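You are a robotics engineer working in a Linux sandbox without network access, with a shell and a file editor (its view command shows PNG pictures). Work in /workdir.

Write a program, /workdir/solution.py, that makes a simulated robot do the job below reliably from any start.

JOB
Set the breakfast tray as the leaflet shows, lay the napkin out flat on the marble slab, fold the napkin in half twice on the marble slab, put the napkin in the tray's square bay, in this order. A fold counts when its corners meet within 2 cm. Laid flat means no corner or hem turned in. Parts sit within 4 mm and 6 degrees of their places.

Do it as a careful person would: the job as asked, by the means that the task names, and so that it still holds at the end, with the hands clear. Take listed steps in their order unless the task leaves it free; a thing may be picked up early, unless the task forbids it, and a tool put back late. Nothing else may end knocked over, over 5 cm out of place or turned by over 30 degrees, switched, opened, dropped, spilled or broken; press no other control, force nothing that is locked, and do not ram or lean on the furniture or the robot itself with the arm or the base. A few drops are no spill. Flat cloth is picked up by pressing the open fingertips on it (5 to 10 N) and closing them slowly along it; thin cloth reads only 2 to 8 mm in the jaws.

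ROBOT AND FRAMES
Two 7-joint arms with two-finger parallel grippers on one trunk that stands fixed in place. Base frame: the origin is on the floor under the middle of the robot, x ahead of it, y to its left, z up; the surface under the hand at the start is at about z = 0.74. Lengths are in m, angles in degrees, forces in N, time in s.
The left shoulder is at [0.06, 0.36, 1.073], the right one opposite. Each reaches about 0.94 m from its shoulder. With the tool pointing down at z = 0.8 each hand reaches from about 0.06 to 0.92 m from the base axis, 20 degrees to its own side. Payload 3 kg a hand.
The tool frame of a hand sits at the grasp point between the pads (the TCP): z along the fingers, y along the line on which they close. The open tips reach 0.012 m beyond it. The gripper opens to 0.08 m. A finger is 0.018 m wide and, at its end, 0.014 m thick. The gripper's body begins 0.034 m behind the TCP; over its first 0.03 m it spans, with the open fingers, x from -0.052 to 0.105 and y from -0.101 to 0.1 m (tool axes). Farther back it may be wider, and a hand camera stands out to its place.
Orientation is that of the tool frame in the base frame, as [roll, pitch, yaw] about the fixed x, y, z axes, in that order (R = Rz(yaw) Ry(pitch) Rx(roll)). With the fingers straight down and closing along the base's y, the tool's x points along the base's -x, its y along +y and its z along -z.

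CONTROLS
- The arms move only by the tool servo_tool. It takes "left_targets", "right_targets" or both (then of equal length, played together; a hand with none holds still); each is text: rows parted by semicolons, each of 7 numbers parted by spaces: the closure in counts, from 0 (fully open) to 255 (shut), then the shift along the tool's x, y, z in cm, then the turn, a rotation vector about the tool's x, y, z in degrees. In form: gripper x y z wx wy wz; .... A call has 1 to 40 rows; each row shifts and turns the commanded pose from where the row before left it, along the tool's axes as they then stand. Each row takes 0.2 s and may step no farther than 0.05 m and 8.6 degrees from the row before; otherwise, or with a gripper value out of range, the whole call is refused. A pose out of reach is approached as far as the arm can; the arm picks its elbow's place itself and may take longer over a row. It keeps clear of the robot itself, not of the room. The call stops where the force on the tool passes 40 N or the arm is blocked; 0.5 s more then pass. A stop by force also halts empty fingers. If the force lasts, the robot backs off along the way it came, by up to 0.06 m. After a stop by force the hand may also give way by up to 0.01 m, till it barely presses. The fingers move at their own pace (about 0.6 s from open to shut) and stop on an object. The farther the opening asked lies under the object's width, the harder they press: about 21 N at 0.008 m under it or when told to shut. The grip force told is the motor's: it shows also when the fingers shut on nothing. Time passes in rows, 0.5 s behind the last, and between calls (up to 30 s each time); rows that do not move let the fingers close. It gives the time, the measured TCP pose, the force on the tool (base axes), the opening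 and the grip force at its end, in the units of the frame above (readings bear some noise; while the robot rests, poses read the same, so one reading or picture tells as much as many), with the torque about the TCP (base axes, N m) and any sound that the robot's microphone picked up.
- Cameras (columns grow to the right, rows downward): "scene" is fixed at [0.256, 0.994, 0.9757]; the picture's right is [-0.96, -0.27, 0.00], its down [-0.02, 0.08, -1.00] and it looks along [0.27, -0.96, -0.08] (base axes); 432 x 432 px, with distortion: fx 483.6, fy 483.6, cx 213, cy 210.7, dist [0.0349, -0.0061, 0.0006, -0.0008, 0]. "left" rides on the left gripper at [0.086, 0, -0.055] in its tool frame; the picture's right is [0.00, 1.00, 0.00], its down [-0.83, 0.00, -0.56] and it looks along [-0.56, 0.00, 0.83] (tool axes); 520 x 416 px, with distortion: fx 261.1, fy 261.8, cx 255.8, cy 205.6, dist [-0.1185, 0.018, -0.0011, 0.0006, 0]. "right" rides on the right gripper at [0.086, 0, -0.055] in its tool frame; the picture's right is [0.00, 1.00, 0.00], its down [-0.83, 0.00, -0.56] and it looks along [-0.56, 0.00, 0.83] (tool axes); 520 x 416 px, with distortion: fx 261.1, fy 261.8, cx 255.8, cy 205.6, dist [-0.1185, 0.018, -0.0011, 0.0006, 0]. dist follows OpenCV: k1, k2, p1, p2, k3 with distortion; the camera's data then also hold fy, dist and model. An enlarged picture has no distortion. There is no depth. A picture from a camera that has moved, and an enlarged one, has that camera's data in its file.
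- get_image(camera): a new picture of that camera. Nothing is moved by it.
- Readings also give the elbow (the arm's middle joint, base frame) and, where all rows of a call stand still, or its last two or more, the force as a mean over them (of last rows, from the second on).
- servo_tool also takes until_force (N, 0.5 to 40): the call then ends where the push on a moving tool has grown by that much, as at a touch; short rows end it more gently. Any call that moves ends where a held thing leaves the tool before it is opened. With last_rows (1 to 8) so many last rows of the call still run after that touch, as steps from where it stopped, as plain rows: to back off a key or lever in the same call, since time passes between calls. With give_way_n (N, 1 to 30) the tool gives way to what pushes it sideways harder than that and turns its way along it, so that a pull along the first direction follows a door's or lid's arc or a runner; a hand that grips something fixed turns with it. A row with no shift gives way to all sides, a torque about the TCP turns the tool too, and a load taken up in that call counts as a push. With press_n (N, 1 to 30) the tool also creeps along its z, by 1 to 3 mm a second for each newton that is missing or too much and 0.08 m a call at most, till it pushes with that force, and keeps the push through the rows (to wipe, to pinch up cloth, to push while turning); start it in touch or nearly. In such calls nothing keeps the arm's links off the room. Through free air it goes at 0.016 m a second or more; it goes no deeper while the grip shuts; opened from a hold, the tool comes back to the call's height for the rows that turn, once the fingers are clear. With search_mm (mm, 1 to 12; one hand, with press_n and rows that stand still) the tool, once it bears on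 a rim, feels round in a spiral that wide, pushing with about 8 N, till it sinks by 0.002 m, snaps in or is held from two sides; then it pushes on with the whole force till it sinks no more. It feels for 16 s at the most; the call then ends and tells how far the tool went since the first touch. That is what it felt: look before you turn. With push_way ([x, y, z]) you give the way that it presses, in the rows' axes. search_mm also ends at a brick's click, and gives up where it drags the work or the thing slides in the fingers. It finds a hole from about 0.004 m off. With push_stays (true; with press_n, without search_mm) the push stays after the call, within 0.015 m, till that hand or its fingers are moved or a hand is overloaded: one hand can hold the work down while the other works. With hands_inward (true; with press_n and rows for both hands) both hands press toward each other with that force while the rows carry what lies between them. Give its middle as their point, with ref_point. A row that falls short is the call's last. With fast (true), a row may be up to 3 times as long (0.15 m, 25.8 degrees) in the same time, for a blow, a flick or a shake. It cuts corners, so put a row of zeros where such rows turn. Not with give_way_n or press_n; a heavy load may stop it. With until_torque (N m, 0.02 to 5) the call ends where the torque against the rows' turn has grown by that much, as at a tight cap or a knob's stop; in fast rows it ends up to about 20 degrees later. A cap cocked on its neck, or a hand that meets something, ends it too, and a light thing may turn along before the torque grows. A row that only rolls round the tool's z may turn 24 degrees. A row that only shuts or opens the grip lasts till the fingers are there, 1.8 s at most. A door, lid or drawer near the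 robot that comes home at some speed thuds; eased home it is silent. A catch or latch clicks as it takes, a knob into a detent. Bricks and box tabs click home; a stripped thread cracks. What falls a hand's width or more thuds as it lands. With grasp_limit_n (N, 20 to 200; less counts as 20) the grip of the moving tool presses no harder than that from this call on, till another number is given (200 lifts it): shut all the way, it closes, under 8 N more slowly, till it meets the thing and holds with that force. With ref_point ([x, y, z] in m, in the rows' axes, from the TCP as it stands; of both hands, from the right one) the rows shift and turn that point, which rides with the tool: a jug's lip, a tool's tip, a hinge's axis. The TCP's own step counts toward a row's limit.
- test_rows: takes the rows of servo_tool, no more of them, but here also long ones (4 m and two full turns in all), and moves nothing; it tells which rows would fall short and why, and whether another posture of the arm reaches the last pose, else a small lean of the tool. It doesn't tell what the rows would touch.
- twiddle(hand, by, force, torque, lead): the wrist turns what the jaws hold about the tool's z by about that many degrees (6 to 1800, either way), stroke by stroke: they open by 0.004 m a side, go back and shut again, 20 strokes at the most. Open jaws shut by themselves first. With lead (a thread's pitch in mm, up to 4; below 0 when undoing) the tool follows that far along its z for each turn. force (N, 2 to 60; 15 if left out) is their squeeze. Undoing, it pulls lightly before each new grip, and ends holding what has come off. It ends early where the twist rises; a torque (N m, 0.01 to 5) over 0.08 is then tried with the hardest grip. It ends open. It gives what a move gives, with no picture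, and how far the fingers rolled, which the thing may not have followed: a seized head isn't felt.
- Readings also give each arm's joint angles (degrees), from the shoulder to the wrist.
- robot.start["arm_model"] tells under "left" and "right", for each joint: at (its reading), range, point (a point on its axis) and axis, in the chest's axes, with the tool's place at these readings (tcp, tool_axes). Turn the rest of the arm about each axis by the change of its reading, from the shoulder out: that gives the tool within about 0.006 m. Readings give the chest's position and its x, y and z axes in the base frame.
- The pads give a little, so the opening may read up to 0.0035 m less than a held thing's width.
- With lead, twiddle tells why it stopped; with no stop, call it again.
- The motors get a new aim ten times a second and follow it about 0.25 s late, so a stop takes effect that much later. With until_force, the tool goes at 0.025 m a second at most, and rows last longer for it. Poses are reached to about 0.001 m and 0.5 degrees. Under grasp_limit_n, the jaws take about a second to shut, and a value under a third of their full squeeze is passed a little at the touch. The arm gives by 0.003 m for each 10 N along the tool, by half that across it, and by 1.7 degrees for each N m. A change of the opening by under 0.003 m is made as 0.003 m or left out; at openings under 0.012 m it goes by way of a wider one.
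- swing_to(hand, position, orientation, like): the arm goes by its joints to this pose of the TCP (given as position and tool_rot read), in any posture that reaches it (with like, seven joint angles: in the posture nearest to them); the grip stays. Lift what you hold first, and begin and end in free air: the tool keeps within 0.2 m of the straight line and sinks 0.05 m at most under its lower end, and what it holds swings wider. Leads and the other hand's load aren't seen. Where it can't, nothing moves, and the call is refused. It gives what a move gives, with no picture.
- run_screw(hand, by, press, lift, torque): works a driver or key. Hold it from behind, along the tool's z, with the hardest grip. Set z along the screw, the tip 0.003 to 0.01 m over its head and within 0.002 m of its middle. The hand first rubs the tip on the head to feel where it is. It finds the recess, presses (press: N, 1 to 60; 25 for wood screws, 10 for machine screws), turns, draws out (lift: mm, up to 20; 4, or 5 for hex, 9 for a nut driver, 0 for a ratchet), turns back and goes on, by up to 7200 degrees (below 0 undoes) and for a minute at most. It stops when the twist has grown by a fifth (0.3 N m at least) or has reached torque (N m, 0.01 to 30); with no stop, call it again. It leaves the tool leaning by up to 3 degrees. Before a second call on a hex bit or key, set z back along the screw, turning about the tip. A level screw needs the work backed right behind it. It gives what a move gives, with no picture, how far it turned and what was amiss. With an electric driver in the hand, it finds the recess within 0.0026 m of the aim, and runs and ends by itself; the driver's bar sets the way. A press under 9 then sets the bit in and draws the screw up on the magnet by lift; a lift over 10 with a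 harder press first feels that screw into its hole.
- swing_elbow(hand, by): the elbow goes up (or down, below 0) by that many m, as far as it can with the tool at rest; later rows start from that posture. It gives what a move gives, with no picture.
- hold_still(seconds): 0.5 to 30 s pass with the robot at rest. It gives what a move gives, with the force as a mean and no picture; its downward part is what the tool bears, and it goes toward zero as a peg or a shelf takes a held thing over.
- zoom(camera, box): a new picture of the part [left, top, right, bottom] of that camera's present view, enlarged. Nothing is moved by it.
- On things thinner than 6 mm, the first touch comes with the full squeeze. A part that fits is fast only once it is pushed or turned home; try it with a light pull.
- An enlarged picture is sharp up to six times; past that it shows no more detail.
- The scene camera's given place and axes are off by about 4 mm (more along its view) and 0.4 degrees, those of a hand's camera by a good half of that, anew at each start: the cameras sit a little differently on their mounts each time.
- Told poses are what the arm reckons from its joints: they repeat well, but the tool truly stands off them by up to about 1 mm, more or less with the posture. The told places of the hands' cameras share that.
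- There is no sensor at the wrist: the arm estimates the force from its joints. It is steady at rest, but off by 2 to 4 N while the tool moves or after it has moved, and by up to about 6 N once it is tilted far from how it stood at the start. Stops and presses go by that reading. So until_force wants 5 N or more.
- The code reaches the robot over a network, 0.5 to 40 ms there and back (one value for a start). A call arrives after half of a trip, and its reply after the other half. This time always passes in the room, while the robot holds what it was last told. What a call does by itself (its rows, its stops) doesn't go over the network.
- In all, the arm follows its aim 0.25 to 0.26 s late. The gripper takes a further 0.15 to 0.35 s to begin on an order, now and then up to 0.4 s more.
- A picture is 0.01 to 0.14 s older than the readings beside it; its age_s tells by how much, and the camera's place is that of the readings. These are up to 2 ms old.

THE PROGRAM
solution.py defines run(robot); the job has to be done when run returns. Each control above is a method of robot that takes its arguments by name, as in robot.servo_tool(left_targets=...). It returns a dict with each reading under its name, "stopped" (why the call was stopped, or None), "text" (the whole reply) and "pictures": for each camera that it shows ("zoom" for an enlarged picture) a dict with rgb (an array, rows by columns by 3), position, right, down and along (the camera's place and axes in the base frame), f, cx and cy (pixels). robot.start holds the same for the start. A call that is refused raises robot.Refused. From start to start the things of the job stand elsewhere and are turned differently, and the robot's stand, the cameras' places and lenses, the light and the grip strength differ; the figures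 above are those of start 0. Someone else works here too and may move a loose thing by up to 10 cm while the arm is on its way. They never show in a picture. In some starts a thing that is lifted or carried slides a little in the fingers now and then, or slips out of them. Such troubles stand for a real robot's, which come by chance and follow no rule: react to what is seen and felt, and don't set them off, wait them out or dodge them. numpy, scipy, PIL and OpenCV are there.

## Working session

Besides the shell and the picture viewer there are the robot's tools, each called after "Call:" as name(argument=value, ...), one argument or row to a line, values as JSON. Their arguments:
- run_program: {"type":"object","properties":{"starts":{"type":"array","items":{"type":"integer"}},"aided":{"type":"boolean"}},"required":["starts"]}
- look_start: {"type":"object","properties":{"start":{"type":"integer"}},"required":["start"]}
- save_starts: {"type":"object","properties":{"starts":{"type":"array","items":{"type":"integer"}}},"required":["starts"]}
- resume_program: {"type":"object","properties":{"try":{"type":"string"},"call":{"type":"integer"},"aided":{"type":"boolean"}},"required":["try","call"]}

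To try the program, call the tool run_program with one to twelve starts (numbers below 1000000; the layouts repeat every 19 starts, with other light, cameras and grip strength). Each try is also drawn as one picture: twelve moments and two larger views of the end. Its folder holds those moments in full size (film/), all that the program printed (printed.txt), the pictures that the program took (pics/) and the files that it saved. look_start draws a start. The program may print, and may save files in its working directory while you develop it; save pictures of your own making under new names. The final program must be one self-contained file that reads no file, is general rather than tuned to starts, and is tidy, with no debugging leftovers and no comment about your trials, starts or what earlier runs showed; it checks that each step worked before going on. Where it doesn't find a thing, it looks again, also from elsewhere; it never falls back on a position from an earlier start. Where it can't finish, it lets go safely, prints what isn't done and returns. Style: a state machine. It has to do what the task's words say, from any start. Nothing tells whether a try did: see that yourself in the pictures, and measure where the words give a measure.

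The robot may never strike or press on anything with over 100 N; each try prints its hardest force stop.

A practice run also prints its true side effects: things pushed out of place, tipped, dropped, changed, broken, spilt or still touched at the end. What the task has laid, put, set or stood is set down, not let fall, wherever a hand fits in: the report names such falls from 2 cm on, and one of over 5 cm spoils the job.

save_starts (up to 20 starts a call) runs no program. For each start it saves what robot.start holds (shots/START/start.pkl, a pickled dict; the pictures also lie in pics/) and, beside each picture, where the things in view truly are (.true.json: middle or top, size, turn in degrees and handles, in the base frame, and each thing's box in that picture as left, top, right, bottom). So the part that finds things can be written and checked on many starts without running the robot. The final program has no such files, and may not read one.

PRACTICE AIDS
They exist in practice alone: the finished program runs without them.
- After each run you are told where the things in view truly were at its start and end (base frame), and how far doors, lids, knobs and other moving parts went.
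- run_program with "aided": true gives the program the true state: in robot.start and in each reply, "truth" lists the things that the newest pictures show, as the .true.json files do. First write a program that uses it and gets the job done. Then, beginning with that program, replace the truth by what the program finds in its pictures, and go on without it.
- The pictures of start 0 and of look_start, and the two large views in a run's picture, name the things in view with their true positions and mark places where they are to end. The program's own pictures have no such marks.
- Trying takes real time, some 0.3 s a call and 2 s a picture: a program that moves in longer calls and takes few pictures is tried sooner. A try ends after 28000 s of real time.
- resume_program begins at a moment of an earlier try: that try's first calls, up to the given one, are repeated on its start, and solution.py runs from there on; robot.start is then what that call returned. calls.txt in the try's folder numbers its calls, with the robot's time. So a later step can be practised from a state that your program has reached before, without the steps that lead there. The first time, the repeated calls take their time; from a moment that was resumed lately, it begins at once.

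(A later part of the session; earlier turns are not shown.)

```bash
cd /workdir; sed -n 420,600p src/70_napkin.py; cat src/60_cloth.py
```

```text
                self.cell.park(OTHER[hand])
                self.take(hand, grip, -90 * SIDE[hand])
                return self.draw_out(hand)
        raise Trouble("no hand can get at the napkin")

    def spread(self, one_handed):
        """Takes the napkin by the two likeliest corners of a hem, stretches it between them and lays it down."""
        grips = [grip for grip in find_grips(self.view, self.sheet) if all(norm(grip.frame[:2] - place) > 0.03 for place in self.missed)]
        self.folds, self.heading, self.expected_y = None, self.room.slab[2], 0.0
        pair = None if one_handed else self.best_pair(grips)
        note(self.view, pair.values() if pair else grips[:1], "pair")  #dev
        if not pair:
            return self.shake_out(grips)
        first, second = sorted(HANDS, key=lambda hand: pair[hand].score)
        self.cell.park(second)
        self.take(first, pair[first], hanging_yaw(first, pair))
        with self.cell.keeping_off(first):
            self.take(second, pair[second], hanging_yaw(second, pair))
        half = self.stretch()
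        if 0.12 < half < 0.195:
            return self.lay_down(half)
        self.release(first)
        self.draw_out(second)

    def abreast(self, x, z, half, yaw=-90, lean=0):
        """The poses of both hands, side by side over the slab; the yaw is the left one's."""
        line = 0.02 + max(half - 0.145, 0)
        return {hand: pose(self.room.on_slab(x, line + SIDE[hand] * half), TABLE + z, SIDE[hand] * yaw, 0, (lean, 0))
                for hand in HANDS}

    def stretch(self):
        """Hangs the napkin between the hands and draws it taut. Gives half of the span."""
        arms = self.arms
        half = min(self.half_span(), 0.12)
        raised = {hand: at_height(arms.aim[hand], TABLE + 0.14) for hand in HANDS}
        self.carry(paths(raised, self.abreast(-0.1, 0.36, half)), step=0.03, settle=2)
        for hand in HANDS:
            arms.raise_elbow(hand)
        arms.move_both(paths(self.abreast(-0.1, 0.36, 0.2)), step=0.006, until_force=5)
        half = norm((arms.measured("left") - arms.measured("right"))[:2]) / 2
        print("  half", half, arms.force("left"), arms.force("right"))  #dev
        snap(arms.robot, "taut")  #dev
        if not all(self.holds(hand) for hand in HANDS):
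            raise Trouble("the napkin slipped")
        return half

    def lay_down(self, half):
        """Lets the hanging napkin down beyond the table's edge, and draws it over that and along the slab."""
        half -= 0.005
        end = min(0.12, self.leaflet_foot() - 0.035)
        for back, lean in ((-0.28, 12), (-0.26, 12), (-0.24, 0)):
            way = paths(self.abreast(back, 0.36, half, lean=lean), self.abreast(back, 0.2, half, lean=lean),
                        self.abreast(-0.2, 0.15, half), self.abreast(-0.05, 0.06, half, -45), self.abreast(end - 0.04, 0.035, half, 0))
            if self.arms.reaches(way):
                break
        print("  back", back)  #dev
        self.carry(way, step=0.025)
        self.carry(paths(self.abreast(end, 0.017, half, 0)), step=0.01, settle=1)
        self.let_go({hand: (0, 0.04 * SIDE[hand]) for hand in HANDS})
        self.missed.clear()

    def smooth(self, hand, corner):
        """Pins the cloth beside a corner with one finger, and strokes the tip out flat with the other."""
        arms, stroke = self.arms, 0.042
        way = (0.011, 0.011, 0 if abs(wrap(corner.frame[2] - self.heading, 180)) > 45 else 90)
        inward = unit(corner.frame[2] + way[2])
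        ends = [shifted(pinch_pose(corner.frame, way, 0, pitch, 1.4 * inward), *(0.017 * inward)) for pitch in (0, -8, -16)]
        end = next((p for p in ends if self.room.clearance(shifted(p, dz=0.007), hand_points(0.013 + stroke))), None)
        if end is None:
            print("  NOROOM")  #dev
            return
        start = shifted(end, *((stroke / 2 + 0.002) * inward))
        arms.set_opening(hand, 0.013)
        if not self.cell.travel(hand, at_height(start, HOVER)):
            raise Trouble(f"the {hand} hand cannot get over the napkin's corner")
        self.touch(hand, start)
        arms.move_fingers({hand: at_height(end, arms.aim[hand][2])}, 0.013 + stroke, 9, press_n=4)
        print("  smooth", arms.aim[hand], arms.opening(hand), arms.force(hand))  #dev
        arms.move(hand, at_height(arms.aim[hand], HOVER), step=0.02)

    def smooth_corners(self):
        """Smooths the far corners, which have been pinched, and any other that does not lie well."""
        for hand in ("right", "left"):
            self.cell.park(OTHER[hand])
            for far in (True, False):
                corner = self.open_corner(far, hand)
                if far or corner.score < 0.88:
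                    self.smooth(hand, corner)

    def hang_out(self):
        """Hangs the napkin from the noted hem, so that what is turned in falls out, and draws it down on the slab."""
        arms = self.arms
        line, _, half = self.lift_end(-0.17, 0.2)
        far = min(0.17, self.leaflet_foot() - 0.015)
        high, over = (side_by_side(self.place(x, line), 0.36, half, CARRY_LEAN) for x in (-0.12, far - 0.02))
        low = side_by_side(self.place(far - 0.35, line), 0.028, half, SCOOP_LEANS[0])
        self.carry(paths(high, over), step=0.025, settle=4)
        snap(arms.robot, "over")  #dev
        self.carry(paths(low), step=0.02, settle=1)
        arms.move_fingers({hand: shifted(arms.aim[hand], -0.004) for hand in HANDS}, 0.025, 5)
        clear = ({hand: shifted(arms.aim[hand], x, 0, z) for hand in HANDS} for x, z in ((-0.02, 0.02), (-0.01, 0.05)))
        arms.move_both(paths(*clear, side_by_side(self.place(-0.15, line), 0.16, half, CARRY_LEAN)), step=0.02)
        self.heading = self.room.slab[2]

    # folding

    def fold(self):
        """Takes the near end by both sides and lays it on the far end, which it finds on the way."""
        arms, folds, width = self.arms, self.folds, self.end.width
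        far = min(0.045, self.leaflet_foot() - 0.095)
        deeper = {hand: TABLE_EDGE - OVERHANG - place[0] for hand, place in self.end_places().items()}
        line, aside, half = self.lift_end(far - 0.224, 0.16)
        below = Sheet(self.place(far - 0.08, line - aside), np.array([0.16, width]))
        corners = {hand: sheet_corner(below, True, hand) for hand in HANDS}
        for stage, (back, z, lean) in enumerate(self.FOLD_PATH):
            left, right = (corner.frame[:2] for corner in corners.values())
            heading = bearing(left - right) - 90
            shift = (-back - 0.004 * (folds == 0), aside + (norm(left - right) - width) / 2 * folds)
            frame = np.append(to_world(np.append((left + right) / 2, heading), shift), heading)
            goals = {hand: side_by_side(ahead(frame, -deeper[hand]), z + 0.003 * folds, half, lean)[hand] for hand in HANDS}
            self.carry(paths(goals), step=0.015, settle=2 * (stage % 2))
            if stage == 1:
                snap(arms.robot, "k1")  #dev
                views = {hand: arms.look(hand) for hand in HANDS}
                corners = {hand: fit_corner(views[hand], corner, 0.03, 10) for hand, corner in corners.items()}
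                [note(views[h], [corners[h]], "k1") for h in HANDS]  #dev
                if min(corner.score for corner in corners.values()) < 0.62:
                    raise Trouble("the far corners of the napkin do not show")
        intool(self, "end")  #dev
        [note(arms.look(hand), (), "end") for hand in HANDS]  #dev
        arms.move_fingers({hand: shifted(arms.aim[hand], *(0.025 * unit(heading))) for hand in HANDS}, 0.026, 8)
        [fingers(self, hand, "open") for hand in HANDS]  #dev
        arms.move_both({hand: [at_height(arms.aim[hand], HOVER)] for hand in HANDS}, step=0.02)
        self.heading, self.folds = heading - 90 * (folds == 0), folds + 1

    # putting it away

    def stow(self):
        """Takes the napkin by its last fold, turns that toward the tray and draws it over the rim into the bay."""
        arms, room, hand = self.arms, self.room, "right"
        line = to_frame(room.slab, self.end.frame[:2])[1]
        self.scoop([hand])
        self.end = None
        turning = []
        for share in np.linspace(0, 1, 7)[1:]:
            heading = room.slab[2] + 90 * share
            place = room.on_slab(-0.155 + 0.03 * share, line) - (0.078 + 0.015 * share) * unit(heading)
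            turning.append(pose(place, TABLE + 0.02 + 0.012 * share, heading + 90, 0, SCOOP_LEANS[0] * max(1 - 2 * share, 0) * unit(room.slab[2])))
        self.carry({hand: turning}, step=0.01, turn=4, settle=1)
        report(arms.robot, "stow")  #dev
        drawing = [pose(to_world(room.tray, BAY + (x, y)), TABLE + z, room.tray[2] + 180)
                   for x, y, z in ((0.01, 0.2, 0.05), (0.003, 0.14, 0.075), (0, 0.04, 0.075), (0, -0.01, 0.055), (0, -0.043, 0.042))]
        for part in (drawing[:2], drawing[2:3], drawing[3:]):
            self.carry({hand: part}, step=0.015, settle=1)
            report(arms.robot, "stow")  #dev
        arms.move_fingers({hand: shifted(arms.aim[hand], dy=-0.005)}, 0.026, 5)
        arms.move(hand, at_height(arms.aim[hand], HOVER), step=0.02)
        self.heading, self.expected_y = room.tray[2], -0.29

    def centre_in_bay(self):
        tray = self.room.tray
        self.slide(self.sheet.frame, np.append(to_world(tray, BAY), tray[2]), TRAY_FLOOR)

    def free_hands(self):
        """Lets down on the slab what the hands still hold up of the napkin, and takes them off it."""
        arms = self.arms
        high = [hand for hand in HANDS if self.holds(hand) and arms.aim[hand][2] > TABLE + 0.09]
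        if high:
            self.folds = self.end = None
            for hand in set(HANDS) - set(high):
                self.release(hand)
            shift = self.room.on_slab(-0.03, self.line) - np.mean([arms.aim[hand][:2] for hand in high], 0)
            over = {hand: shifted(arms.aim[hand], *shift) for hand in high}
            for goals in (over, {hand: at_height(p, TABLE + 0.06) for hand, p in over.items()}):
                arms.move_both(paths(goals), step=0.025)
        arms.grip(HANDS, JAWS, JAWS)
        for hand in sorted(HANDS, key=lambda hand: -arms.aim[hand][2]):
            self.release(hand)
# ---------------------------------------------------------------- finding the napkin

NAPKIN = 0.32
CHECK, BAND, FIRST_BAND = 0.0333, 0.0148, 0.002
CLOTH = TABLE + 0.002
KINDS = ((0, 0), (1, 0), (1, 1), (0, 1))

Corner = collections.namedtuple("Corner", "frame kind score")
Sheet = collections.namedtuple("Sheet", "frame size fill points rim", defaults=(1, None, None))
End = collections.namedtuple("End", "frame width points dyes")


def gingham(points, kind, blur=0.003):
    """How deeply the napkin is dyed at points given from one of its corners; the kind tells which corner it is."""
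    along = np.where(kind, NAPKIN - points, points)
    band = np.clip((BAND / 2 - np.abs(wrap(along - FIRST_BAND, CHECK))) / blur + 0.5, 0, 1)
    inside = np.clip((NAPKIN / 2 - np.abs(along - NAPKIN / 2)) / blur + 0.5, 0, 1)
    return np.float32(band.mean(-1) * inside.prod(-1))


def dye_at(view, points, z=CLOTH):
    """What a view shows at these points: 0 for cream or no cloth, 0.5 for pink, 1 for red; and which are in sight."""
    tones, seen = view.tones_at(lift(points, z))
    return np.float32(np.interp(redness(tones), (0.05, 0.13, 0.35, 0.65), (0, 0.5, 0.5, 1))), seen


def corner_weight(points):
    """How much each point about a corner counts: the cloth by its tip, and more so the bare ground beside it."""
    beyond, within = norm(np.minimum(points, 0)), norm(np.maximum(points, 0))
    ground = (beyond > 0.003) & (beyond < 0.019) & (within < 0.05)
    return np.float32(np.where(ground, 4.0, (beyond <= 0.003) & (within < 0.062)))


def fit_patch(view, points, dyes, weights, frame, shift, turn, z=CLOTH):
    """The frame near the given one at which the view shows these dyes best, and how well, up to 1."""
    step, swivel = min(0.003, shift / 2), np.degrees(1.3 / norm(points).max())
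    frames = frames_around(frame, (shift, shift, turn), (step, step, swivel * step))
    while True:
        forward, left = (unit(frames[:, None, 2] + angle) for angle in (0, 90))
        shown, seen = dye_at(view, frames[:, None, :2] + points[:, :1] * forward + points[:, 1:] * left, z)
        misfit = np.where(seen, (np.minimum(shown, dyes.max()) - dyes) ** 2, 0.04)
        scores = 1 - misfit @ weights / weights.sum() / 0.07
        frame = frames[scores.argmax()]
        if step < 0.0006:
            return frame, scores.max()
        step /= 2.5
        steps = np.array([step, step, swivel * step])
        frames = frames_around(frame, 2 * steps, steps)


def fit_corner(view, corner, shift=0.004, turn=8):
    """The corner where the view shows it. One of no kind is just a square end of cloth, of any number of layers."""
    points = make_grid((-0.018, -0.018), (0.068, 0.068), 0.003).reshape(-1, 2)
    points = points[corner_weight(points) > 0]
    weights = corner_weight(points)
    if corner.kind:
        dyes = gingham(points, corner.kind)
    else:
        dyes = np.float32(0.5 * np.clip(points / 0.003 + 0.5, 0, 1).prod(-1))
        weights = np.where(weights > 1, weights, 0.5)
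    frame, score = fit_patch(view, points, dyes, weights, corner.frame, shift, turn)
    return Corner(frame, corner.kind, score)


def sheet_corner(sheet, far, hand):
    """The corner of a sheet's rectangle at its far or near end, on that hand's side."""
    signs = np.array([1 if far else -1, SIDE[hand]])
    return Corner(np.append(to_world(sheet.frame, signs * sheet.size / 2), sheet.frame[2] + bearing(-signs) - 45), None, 0)


def find_sheet(view, grid, heading, z=CLOTH):
    """The ground that the napkin covers, with the rectangle round it, turned nearest to that heading; or None."""
    step = norm(grid[1, 0] - grid[0, 0])
    shown, seen = dye_at(view, grid, z)
    dyed = cv2.morphologyEx(np.uint8((shown > 0.25) & seen), cv2.MORPH_OPEN, np.ones((3, 3)))
    reach = round(0.02 / step)
    disc = cv2.getStructuringElement(cv2.MORPH_ELLIPSE, (2 * reach + 1,) * 2)
    labels, count = ndimage.label(cv2.morphologyEx(np.pad(dyed, reach + 1), cv2.MORPH_CLOSE, disc))
    if not count:
        return None
    covered = ndimage.binary_fill_holes(labels == 1 + np.bincount(labels.ravel())[1:].argmax())
    covered = covered[reach + 1:-reach - 1, reach + 1:-reach - 1]
    points = grid[covered]
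    if len(points) * step ** 2 < 0.004:
        return None
    rim = max(cv2.findContours(np.uint8(covered), cv2.RETR_EXTERNAL, cv2.CHAIN_APPROX_NONE)[0], key=len)[::6, 0]
    middle, _, angle = cv2.minAreaRect(np.float32(points))
    frame = np.array([*middle, heading + wrap(angle - heading, 90)])
    size = np.ptp(to_frame(frame, points), axis=0)
    return Sheet(frame, size, len(points) * step ** 2 / np.prod(size + step / 2), points, grid[rim[:, 1], rim[:, 0]])


def end_between(view, left, right, z):
    """The end of the napkin between two places, with the checks behind it, by which it is known again."""
    frame, width = np.append((left + right) / 2, bearing(left - right) - 90), norm(left - right)
    points = make_grid((0.035, -width / 2 - 0.012), (0.115, width / 2 + 0.012), 0.005).reshape(-1, 2)
    return End(frame, width, points, dye_at(view, to_world(frame, points), z)[0])


def follow_end(view, end, z):
    """That end where the view shows it, near where it should be; or None."""
    frame, score = fit_patch(view, end.points, end.dyes, np.ones(len(end.points)), end.frame, 0.012, 5, z)
    print("  follow", (frame - end.frame) * [1000, 1000, 1], round(score, 2))  #dev
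    return end._replace(frame=frame) if score > 0.7 else None


def find_corners(view, low, high):
    """The corners of the napkin that lie open on bare ground within these bounds, the plainest first."""
    grid, around = make_grid(low - 0.072, high + 0.072, 0.002), make_grid((-0.072, -0.072), (0.072, 0.072), 0.002)
    shown, seen = dye_at(view, grid)
    plan = np.float32(np.where(seen, shown, 0.2))
    choices = [(heading, kind) for heading in np.arange(0, 360, 7.5) for kind in KINDS]
    misfits = []
    for heading, kind in choices:
        points = to_frame(np.array([0, 0, heading]), around)
        weights = corner_weight(points)
        misfits.append(cv2.matchTemplate(plan, gingham(points, kind, 0.005), cv2.TM_SQDIFF,
                                         mask=np.sqrt(weights / weights.sum())))
    least, choice = np.min(misfits, 0), np.argmin(misfits, 0)
    corners = []
    for i, j in np.argwhere((least == ndimage.minimum_filter(least, 21)) & (least < 0.04)):
        heading, kind = choices[choice[i, j]]
        corners.append(fit_corner(view, Corner(np.append(grid[i + 36, j + 36], heading), kind, 0)))
    return sorted(corners, key=lambda corner: -corner.score)


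def find_grips(view, sheet):
    """The places to take the napkin by: its open corners, and places on its rim, scored by how like a corner they are."""
    corners = find_corners(view, sheet.points.min(0) - 0.02, sheet.points.max(0) + 0.02)
    grips = [corner for corner in corners if corner.score > 0.9]
    around = [sheet.points[norm(sheet.points - place) < 0.045] for place in sheet.rim]
    usual = np.percentile([len(points) for points in around], 70)
    for place, points in zip(sheet.rim, around):
        likeness = max([0.5] + [c.score - norm(c.frame[:2] - place) for c in corners if norm(c.frame[:2] - place) < 0.03])
        if all(norm(grip.frame[:2] - place) > 0.04 for grip in grips if grip.kind):
            inward = bearing(points.mean(0) - place)
            grips.append(Corner(np.append(place - 0.005 * unit(inward), inward - 45), None,
                                likeness - 0.75 * max(len(points) / usual - 0.6, 0)))
    return sorted(grips, key=lambda grip: -grip.score)
```

```bash
cd /workdir; cat src/90_job.py; cat dev/devlog.py; cat dev/notray.py
```

```text
# ---------------------------------------------------------------- the job

class State(enum.Enum):
    LOOK_ROUND = "finding the slab, the tray and the leaflet"
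    CALIBRATE = "calibrating the hand cameras"
    FIND_PARTS = "finding the parts"
    SET_PART = "seating a part"
    FREE_PART = "putting a held part aside"
    CHECK_TRAY = "checking the tray"
    READ_NAPKIN = "looking at the napkin"
    SPREAD = "laying the napkin flat"
    SMOOTH = "smoothing the napkin's corners"
    HANG_OUT = "hanging the napkin out from a hem"
    MIDDLE = "sliding the napkin onto the slab"
    OFFER = "sliding the napkin to the table's edge"
    FOLD = "folding the napkin"
    STOW = "putting the napkin in the bay"
    CENTRE = "centring the napkin in the bay"
    FREE_NAPKIN = "letting go of the napkin"
    LAST_CHECK = "checking the finished tray"
    DONE = "done"


class Job:
    """The state machine. The step of each state gives the next state, or raises Trouble."""

    OUTLOOKS = ((0.56, -0.1), (0.5, -0.22), (0.62, 0.0))
    CALIBRATION_VIEWS = (((-0.05, 0.4, 20, 8), (-0.05, 0.3, 100, 25), (-0.08, 0.36, 170, 10), (-0.02, 0.27, 60, 15)),
                         ((0.04, 0.3, 0, 15), (-0.12, 0.28, 140, 15), (0.0, 0.34, -30, 20)))

    def __init__(self, robot):
        self.cell = Cell(robot)
        self.arms, self.room = self.cell.arms, self.cell.room
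        self.setter, self.napkin = TraySetter(self.cell), NapkinHandler(self.cell)
        self.visits, self.tries = collections.Counter(), collections.Counter()
        self.outlook, self.smoothed, self.stowed = [], False, False
        # For each state: its step, the state that follows a trouble, and how often it may be entered.
        self.states = {
            State.LOOK_ROUND: (self.look_round, State.LOOK_ROUND, len(self.OUTLOOKS)),
            State.CALIBRATE: (self.calibrate_cameras, State.CALIBRATE, 2),
            State.FIND_PARTS: (self.find_parts, State.FIND_PARTS, 16),
            State.SET_PART: (self.set_part, State.FREE_PART, 30),
            State.FREE_PART: (self.free_part, State.FREE_PART, 14),
            State.CHECK_TRAY: (self.check_tray, State.CHECK_TRAY, 18),
            State.READ_NAPKIN: (self.read_napkin, State.FREE_NAPKIN, 70),
            State.SPREAD: (self.spread, State.FREE_NAPKIN, 12),
            State.SMOOTH: (self.smooth, State.FREE_NAPKIN, 24),
            State.HANG_OUT: (self.hang_out, State.FREE_NAPKIN, 12),
            State.MIDDLE: (self.slide_to_middle, State.FREE_NAPKIN, 12),
            State.OFFER: (self.offer, State.FREE_NAPKIN, 30),
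            State.FOLD: (self.fold, State.FREE_NAPKIN, 12),
            State.STOW: (self.stow, State.FREE_NAPKIN, 6),
            State.CENTRE: (self.centre, State.FREE_NAPKIN, 5),
            State.FREE_NAPKIN: (self.free_napkin, State.FREE_NAPKIN, 16),
            State.LAST_CHECK: (self.last_check, State.LAST_CHECK, 3),
        }

    def run(self):
        state = State.LOOK_ROUND
        while state is not State.DONE:
            step, after_trouble, most = self.states[state]
            self.visits[state] += 1
            if NO_TRAY and self.arms.reading["clock"] > 900: return print("Gave up: time")  #dev
            if self.visits[state] > most:
                return self.give_up(state)
            print("==", state.name, self.arms.reading["clock"])  #dev
            try:
                before = state  #dev
                state = step()
                watch(self, before)  #dev
            except (Trouble, self.arms.robot.Refused) as trouble:
                print(f"Trouble while {state.value}: {trouble}.")
                state = after_trouble
        print("The tray is set, and the napkin lies folded in its bay.")

    def give_up(self, state):
        """Sets down what is held, takes the hands clear and says what is not done."""
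        for free in (self.setter.free_hands, self.napkin.free_hands, self.clear_hands) if self.room.relief else ():
            with contextlib.suppress(Trouble, self.arms.robot.Refused):
                free()
        undone = [f"seat the {name}" for name in ORDER if name not in self.setter.seated]
        if not self.stowed:
            undone += ["lay the napkin flat and fold it once", "fold it a second time", "put it in the bay"][self.napkin.folds or 0:]
        print(f"Gave up {state.value}. Not done: {', '.join(undone) or 'the last check'}.")

    def clear_hands(self):
        for hand in HANDS:
            self.cell.park(hand)

    # the room

    def look_round(self):
        arms, room = self.arms, self.room
        arms.move_both({hand: [at_height(arms.aim[hand], 1.08), Cell.parking(hand)] for hand in HANDS})
        arms.move("right", viewpoint(self.OUTLOOKS[self.visits[State.LOOK_ROUND] - 1], 0.5, 0, 16), settle=2)
        views = self.outlook
        views.append(arms.look("right"))
        room.slab, slab_score = fit_outline(views, slab_edges(), np.array([0.57, 0.0, 0.0]), 0.2, 6)
        room.tray, tray_score = fit_outline(views, tray_edges(0.015), np.append(room.on_slab(0, -0.35), 0), 0.12, 30)
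        arms.move("right", viewpoint(room.on_slab(0.02, 0), 0.45, 10, 30), settle=2)
        views.append(arms.look("right"))
        room.leaflet, leaflet_score = fit_outline(views, leaflet_edges(), np.append(room.on_slab(0.16, 0), 0), 0.14, 15)
        print("slab", room.slab, slab_score, room.tray, tray_score, room.leaflet, leaflet_score)  #dev
        _SC["S"] = room.slab  #dev
        if slab_score < 0.15 or min(tray_score, leaflet_score) < 0.28:
            raise Trouble("they do not all show")
        room.chart()
        return State.CALIBRATE

    def calibrate_camera(self, hand):
        """Finds how that camera sits on its mount, and its colour cast. Gives the views that were taken for it."""
        grid, views = to_world(self.room.slab * [1, 1, 0], make_grid((-0.2, -0.22), (0.12, 0.22), 0.001)), []
        for spots in self.CALIBRATION_VIEWS:
            views += self.cell.views(hand, *[(x, 0, far, -SIDE[hand] * yaw, slant) for x, far, yaw, slant in spots])
            correction = calibrate(views, grid) if views else None
            if correction is not None:
                self.arms.correction[hand], self.arms.white[hand] = correction, marble_tint(views, grid[::4, ::4])
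                print("calib", hand, len(views), correction, self.arms.white[hand])  #dev
                return views
        raise Trouble(f"the {hand} camera's views of the slab do not agree")

    def calibrate_cameras(self):
        room, views = self.room, self.outlook
        above = self.calibrate_camera("right")[0]
        for view in views:
            view.correct(self.arms.correction["right"])
        room.slab = fit_outline(views, slab_edges(), room.slab, 0.012, 1)[0]
        room.tray = fit_outline(views, tray_edges(0.008), room.tray, 0.012, 2)[0]
        room.leaflet = fit_outline(views, leaflet_edges(), room.leaflet, 0.012, 2)[0]
        sheet = find_sheet(above, self.napkin.ground(), 0)
        if sheet:
            room.napkin = sheet.points
        room.chart()
        self.calibrate_camera("left")
        return State.FIND_PARTS

    # the tray

    def find_parts(self):
        self.setter.survey()
        if NO_TRAY: sweep(self); self.setter.check_tray = lambda: 0; return self.turn_to_napkin()  #dev
        return State.SET_PART

    def set_part(self):
        name = next((name for name in ORDER if name not in self.setter.seated), None)
        if name is None:
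            return State.CHECK_TRAY
        self.tries[name] += 1
        print(name)  #dev
        if self.tries[name] > 2 and not self.stowed: self.setter.check_tray = lambda: 0; print("SKIP", name); return self.turn_to_napkin()  #dev
        self.setter.set_part(name)
        return State.SET_PART

    def free_part(self):
        self.setter.free_hands()
        return State.CHECK_TRAY

    def check_tray(self):
        self.setter.check_tray()
        return self.turn_to_napkin() if len(self.setter.seated) == len(ORDER) else State.FIND_PARTS

    # the napkin

    def turn_to_napkin(self):
        self.room.napkin = np.zeros((0, 2))
        self.room.chart()
        return State.READ_NAPKIN

    def read_napkin(self):
        """Sees how the napkin lies, which tells whether the last step worked and what comes next."""
        napkin = self.napkin
        napkin.survey()
        if napkin.follows_end():
            if not napkin.overhangs():
                return State.OFFER
            return {None: State.HANG_OUT, 0: State.FOLD, 1: State.FOLD, 2: State.STOW}[napkin.folds]
        if napkin.folds == 2 and norm(napkin.off_bay()) < 0.08:
            return State.LAST_CHECK if napkin.in_bay() else State.CENTRE
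        if self.tries[State.MIDDLE] > 2:
            return State.SPREAD
        if napkin.reaches_edge() and napkin.sheet.fill > 0.8:
            return State.MIDDLE
        if not (napkin.folds and napkin.has_size(napkin.folds)):
            napkin.folds = None
            if not self.smoothed and napkin.has_size(0):
                return State.SMOOTH
            if not napkin.lies_flat():
                return State.OFFER if self.tries[State.HANG_OUT] < 1 and napkin.find_hem() else State.SPREAD
            if not napkin.on_slab() and not self.tries[State.MIDDLE]:
                return State.MIDDLE
            napkin.folds = 0
        napkin.note_near_end()
        return State.OFFER

    def spread(self):
        self.smoothed, self.tries[State.MIDDLE], self.tries[State.HANG_OUT] = False, 0, 0
        self.napkin.spread(one_handed=self.visits[State.SPREAD] % 4 == 0 and self.napkin.sheet.fill < 0.8)
        return State.READ_NAPKIN

    def smooth(self):
        self.smoothed = True
        self.napkin.smooth_corners()
        return State.READ_NAPKIN

    def hang_out(self):
        self.smoothed, self.tries[State.MIDDLE] = False, 0
        self.tries[State.HANG_OUT] += 1
        self.napkin.hang_out()
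        return State.READ_NAPKIN

    def slide_to_middle(self):
        self.tries[State.MIDDLE] += 1
        self.napkin.slide_to_middle()
        return State.READ_NAPKIN

    def offer(self):
        self.napkin.offer()
        return State.READ_NAPKIN

    def fold(self):
        self.tries[State.MIDDLE] = 0
        self.napkin.fold()
        return State.READ_NAPKIN

    def stow(self):
        self.setter.find_tray()
        self.room.chart()
        self.napkin.stow()
        return State.READ_NAPKIN

    def centre(self):
        self.napkin.centre_in_bay()
        return State.READ_NAPKIN

    def free_napkin(self):
        self.napkin.free_hands()
        return State.READ_NAPKIN

    def last_check(self):
        self.stowed = True
        self.setter.check_tray()
        if len(self.setter.seated) < len(ORDER):
            return State.DONE  #dev
            return State.FIND_PARTS
        self.clear_hands()
        return State.DONE


def run(robot):
    Job(robot).run()

# ---- dev only
import pickle as _pk, time as _time
_logf = open('log.txt', 'a')
np.set_printoptions(precision=4, suppress=True, linewidth=200)
NO_TRAY = globals().get('NO_TRAY', False)
def print(*a, end='\n'):
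    _logf.write(' '.join(map(str, a)) + end); _logf.flush()
_N = [0]
def keep(name, view):
    _pk.dump(dict(pic=dict(rgb=view.rgb, f=view.focal[0], fy=view.focal[1], cx=view.middle[0], cy=view.middle[1], dist=view.dist, position=view.told_position,
        right=view.told_axes[:, 0], down=view.told_axes[:, 1], along=view.told_axes[:, 2]), tool=view.tool, opening=view.opening, cw=(view.correction, view.white)), open(name + '.pkl', 'wb'))
    return view
import itertools as _it
COUNT = _it.count(100)
_run = run
def run(robot):
    import traceback
    global VARIANT
    VARIANT = VARIANTS(robot) if 'VARIANTS' in globals() else int(abs(robot.start['pictures']['scene']['position'][0]) * 1e4) if 'scene' in robot.start.get('pictures', {}) else 0
    try:
        _run(robot)
    except Exception:
        print('CRASH', traceback.format_exc())
_SEQ = _it.count(0)
_SC = {}
def snap(robot, tag, picture=True):
    if 'p' not in _SC: _SC['p'] = robot.get_image(camera='scene')['pictures']['scene']
    p = _SC['p']; c = _SC.get('S', np.array([.57, 0])); d = np.array([c[0] - .05, c[1] - .04, .8]) - p['position']
    w = d @ p['along']; x = p['cx'] + p['f'] * (d @ p['right']) / w; y = p['cy'] + p['f'] * (d @ p['down']) / w; r = p['f'] * .27 / w
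    H, W = p['rgb'].shape[:2]
    r = robot.zoom(camera='scene', box=[int(max(x - r, 0)), int(max(y - .8 * r, 0)), int(min(x + r, W)), int(min(y + .8 * r, H))])
    cv2.imwrite(f's{next(_SEQ):02d}_{tag.split()[0]}.png', r['pictures']['zoom']['rgb'][..., ::-1])
    for t in r.get('truth', []):
        if 'tray' in t['name'] and 'centre' in t:
            if norm(np.subtract(_SC.setdefault('tray', t['centre']), t['centre'])) > .0015: print('TRAYMOVED', tag, _SC['tray'], t['centre']); _SC['tray'] = t['centre']
    for t in r.get('truth', []):
        if t['name'] == 'napkin':
            print('NAP', tag, t['own_corners'], t['lies_open'], t['top_z']); return np.array(t['own_corners'])
    print('NAP', tag)
def note(view, corners=(), tag='c'):
    n = next(_SEQ); keep(f'v{n:02d}_{tag}', view); _pk.dump([tuple(c) for c in corners], open(f'c{n:02d}.pkl', 'wb'))
    print(f'  v{n:02d}', *['%d%d %.2f (%.3f %.3f %.0f)' % (*(c.kind or (9, 9)), c.score, *c.frame) for c in corners])
def fingers(n, hand, tag):
    a = n.arms; t = a.measured(hand)
    note(a.zoom(hand, t[:3] + box_points((-.01, .01), (-.03, .03), (-.01, .03)) @ axes(t).T), (), tag)
def report(robot, tag):
    T = snap(robot, tag)
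    if T is not None:
        pairs = sorted((norm(T[i] - T[j]) * 1000, norm((T[i] - T[j])[:2]) * 1000) for i in range(4) for j in range(i))
        print('PAIRS', tag, ' '.join('%.0f/%.0f' % p for p in pairs), 'z', np.round((T[:, 2] - TABLE) * 1000))
def watch(job, state):
    if state.name in 'SPREAD SMOOTH HANG_OUT MIDDLE OFFER FOLD STOW CENTRE FREE_NAPKIN'.split():
        report(job.arms.robot, state.name + str(job.napkin.folds or 0))
def intool(n, tag):
    a = n.arms; T = snap(a.robot, tag)
    for h in HANDS if T is not None else ():
        m = a.measured(h); r = (T - m[:3]) @ axes(m) * 1000
        print('  intool', h, a.opening(h), *[np.round(x, 1) for x in r if norm(x) < 45])
NO_TRAY = True
def sweep(job):
    room, arms, cell = job.room, job.arms, job.cell
    parts = {n: f for n, (f, _) in room.parts.items() if to_frame(room.slab, f)[1] < .30 and n != 'egg rest'}
    room.parts = {}; room.chart(); cell.park('right')
    for n, f in sorted(parts.items(), key=lambda kv: kv[1][0]):
        arms.set_opening('left', .02)
        start = pose((f[0], f[1] - .045), TOUCH + .009, -90, 20, (-12 if f[0] > .7 else 0, 0))
        try:
            if cell.travel('left', at_height(start, TABLE + .13)):
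                arms.move('left', start, step=.03, until_force=15)
                arms.move('left', shifted(start, dy=room.slab[1] + .35 - f[1]), step=.015)
                arms.move('left', at_height(arms.aim['left'], TABLE + .13))
        except Trouble as t: print('sweep', t)
```

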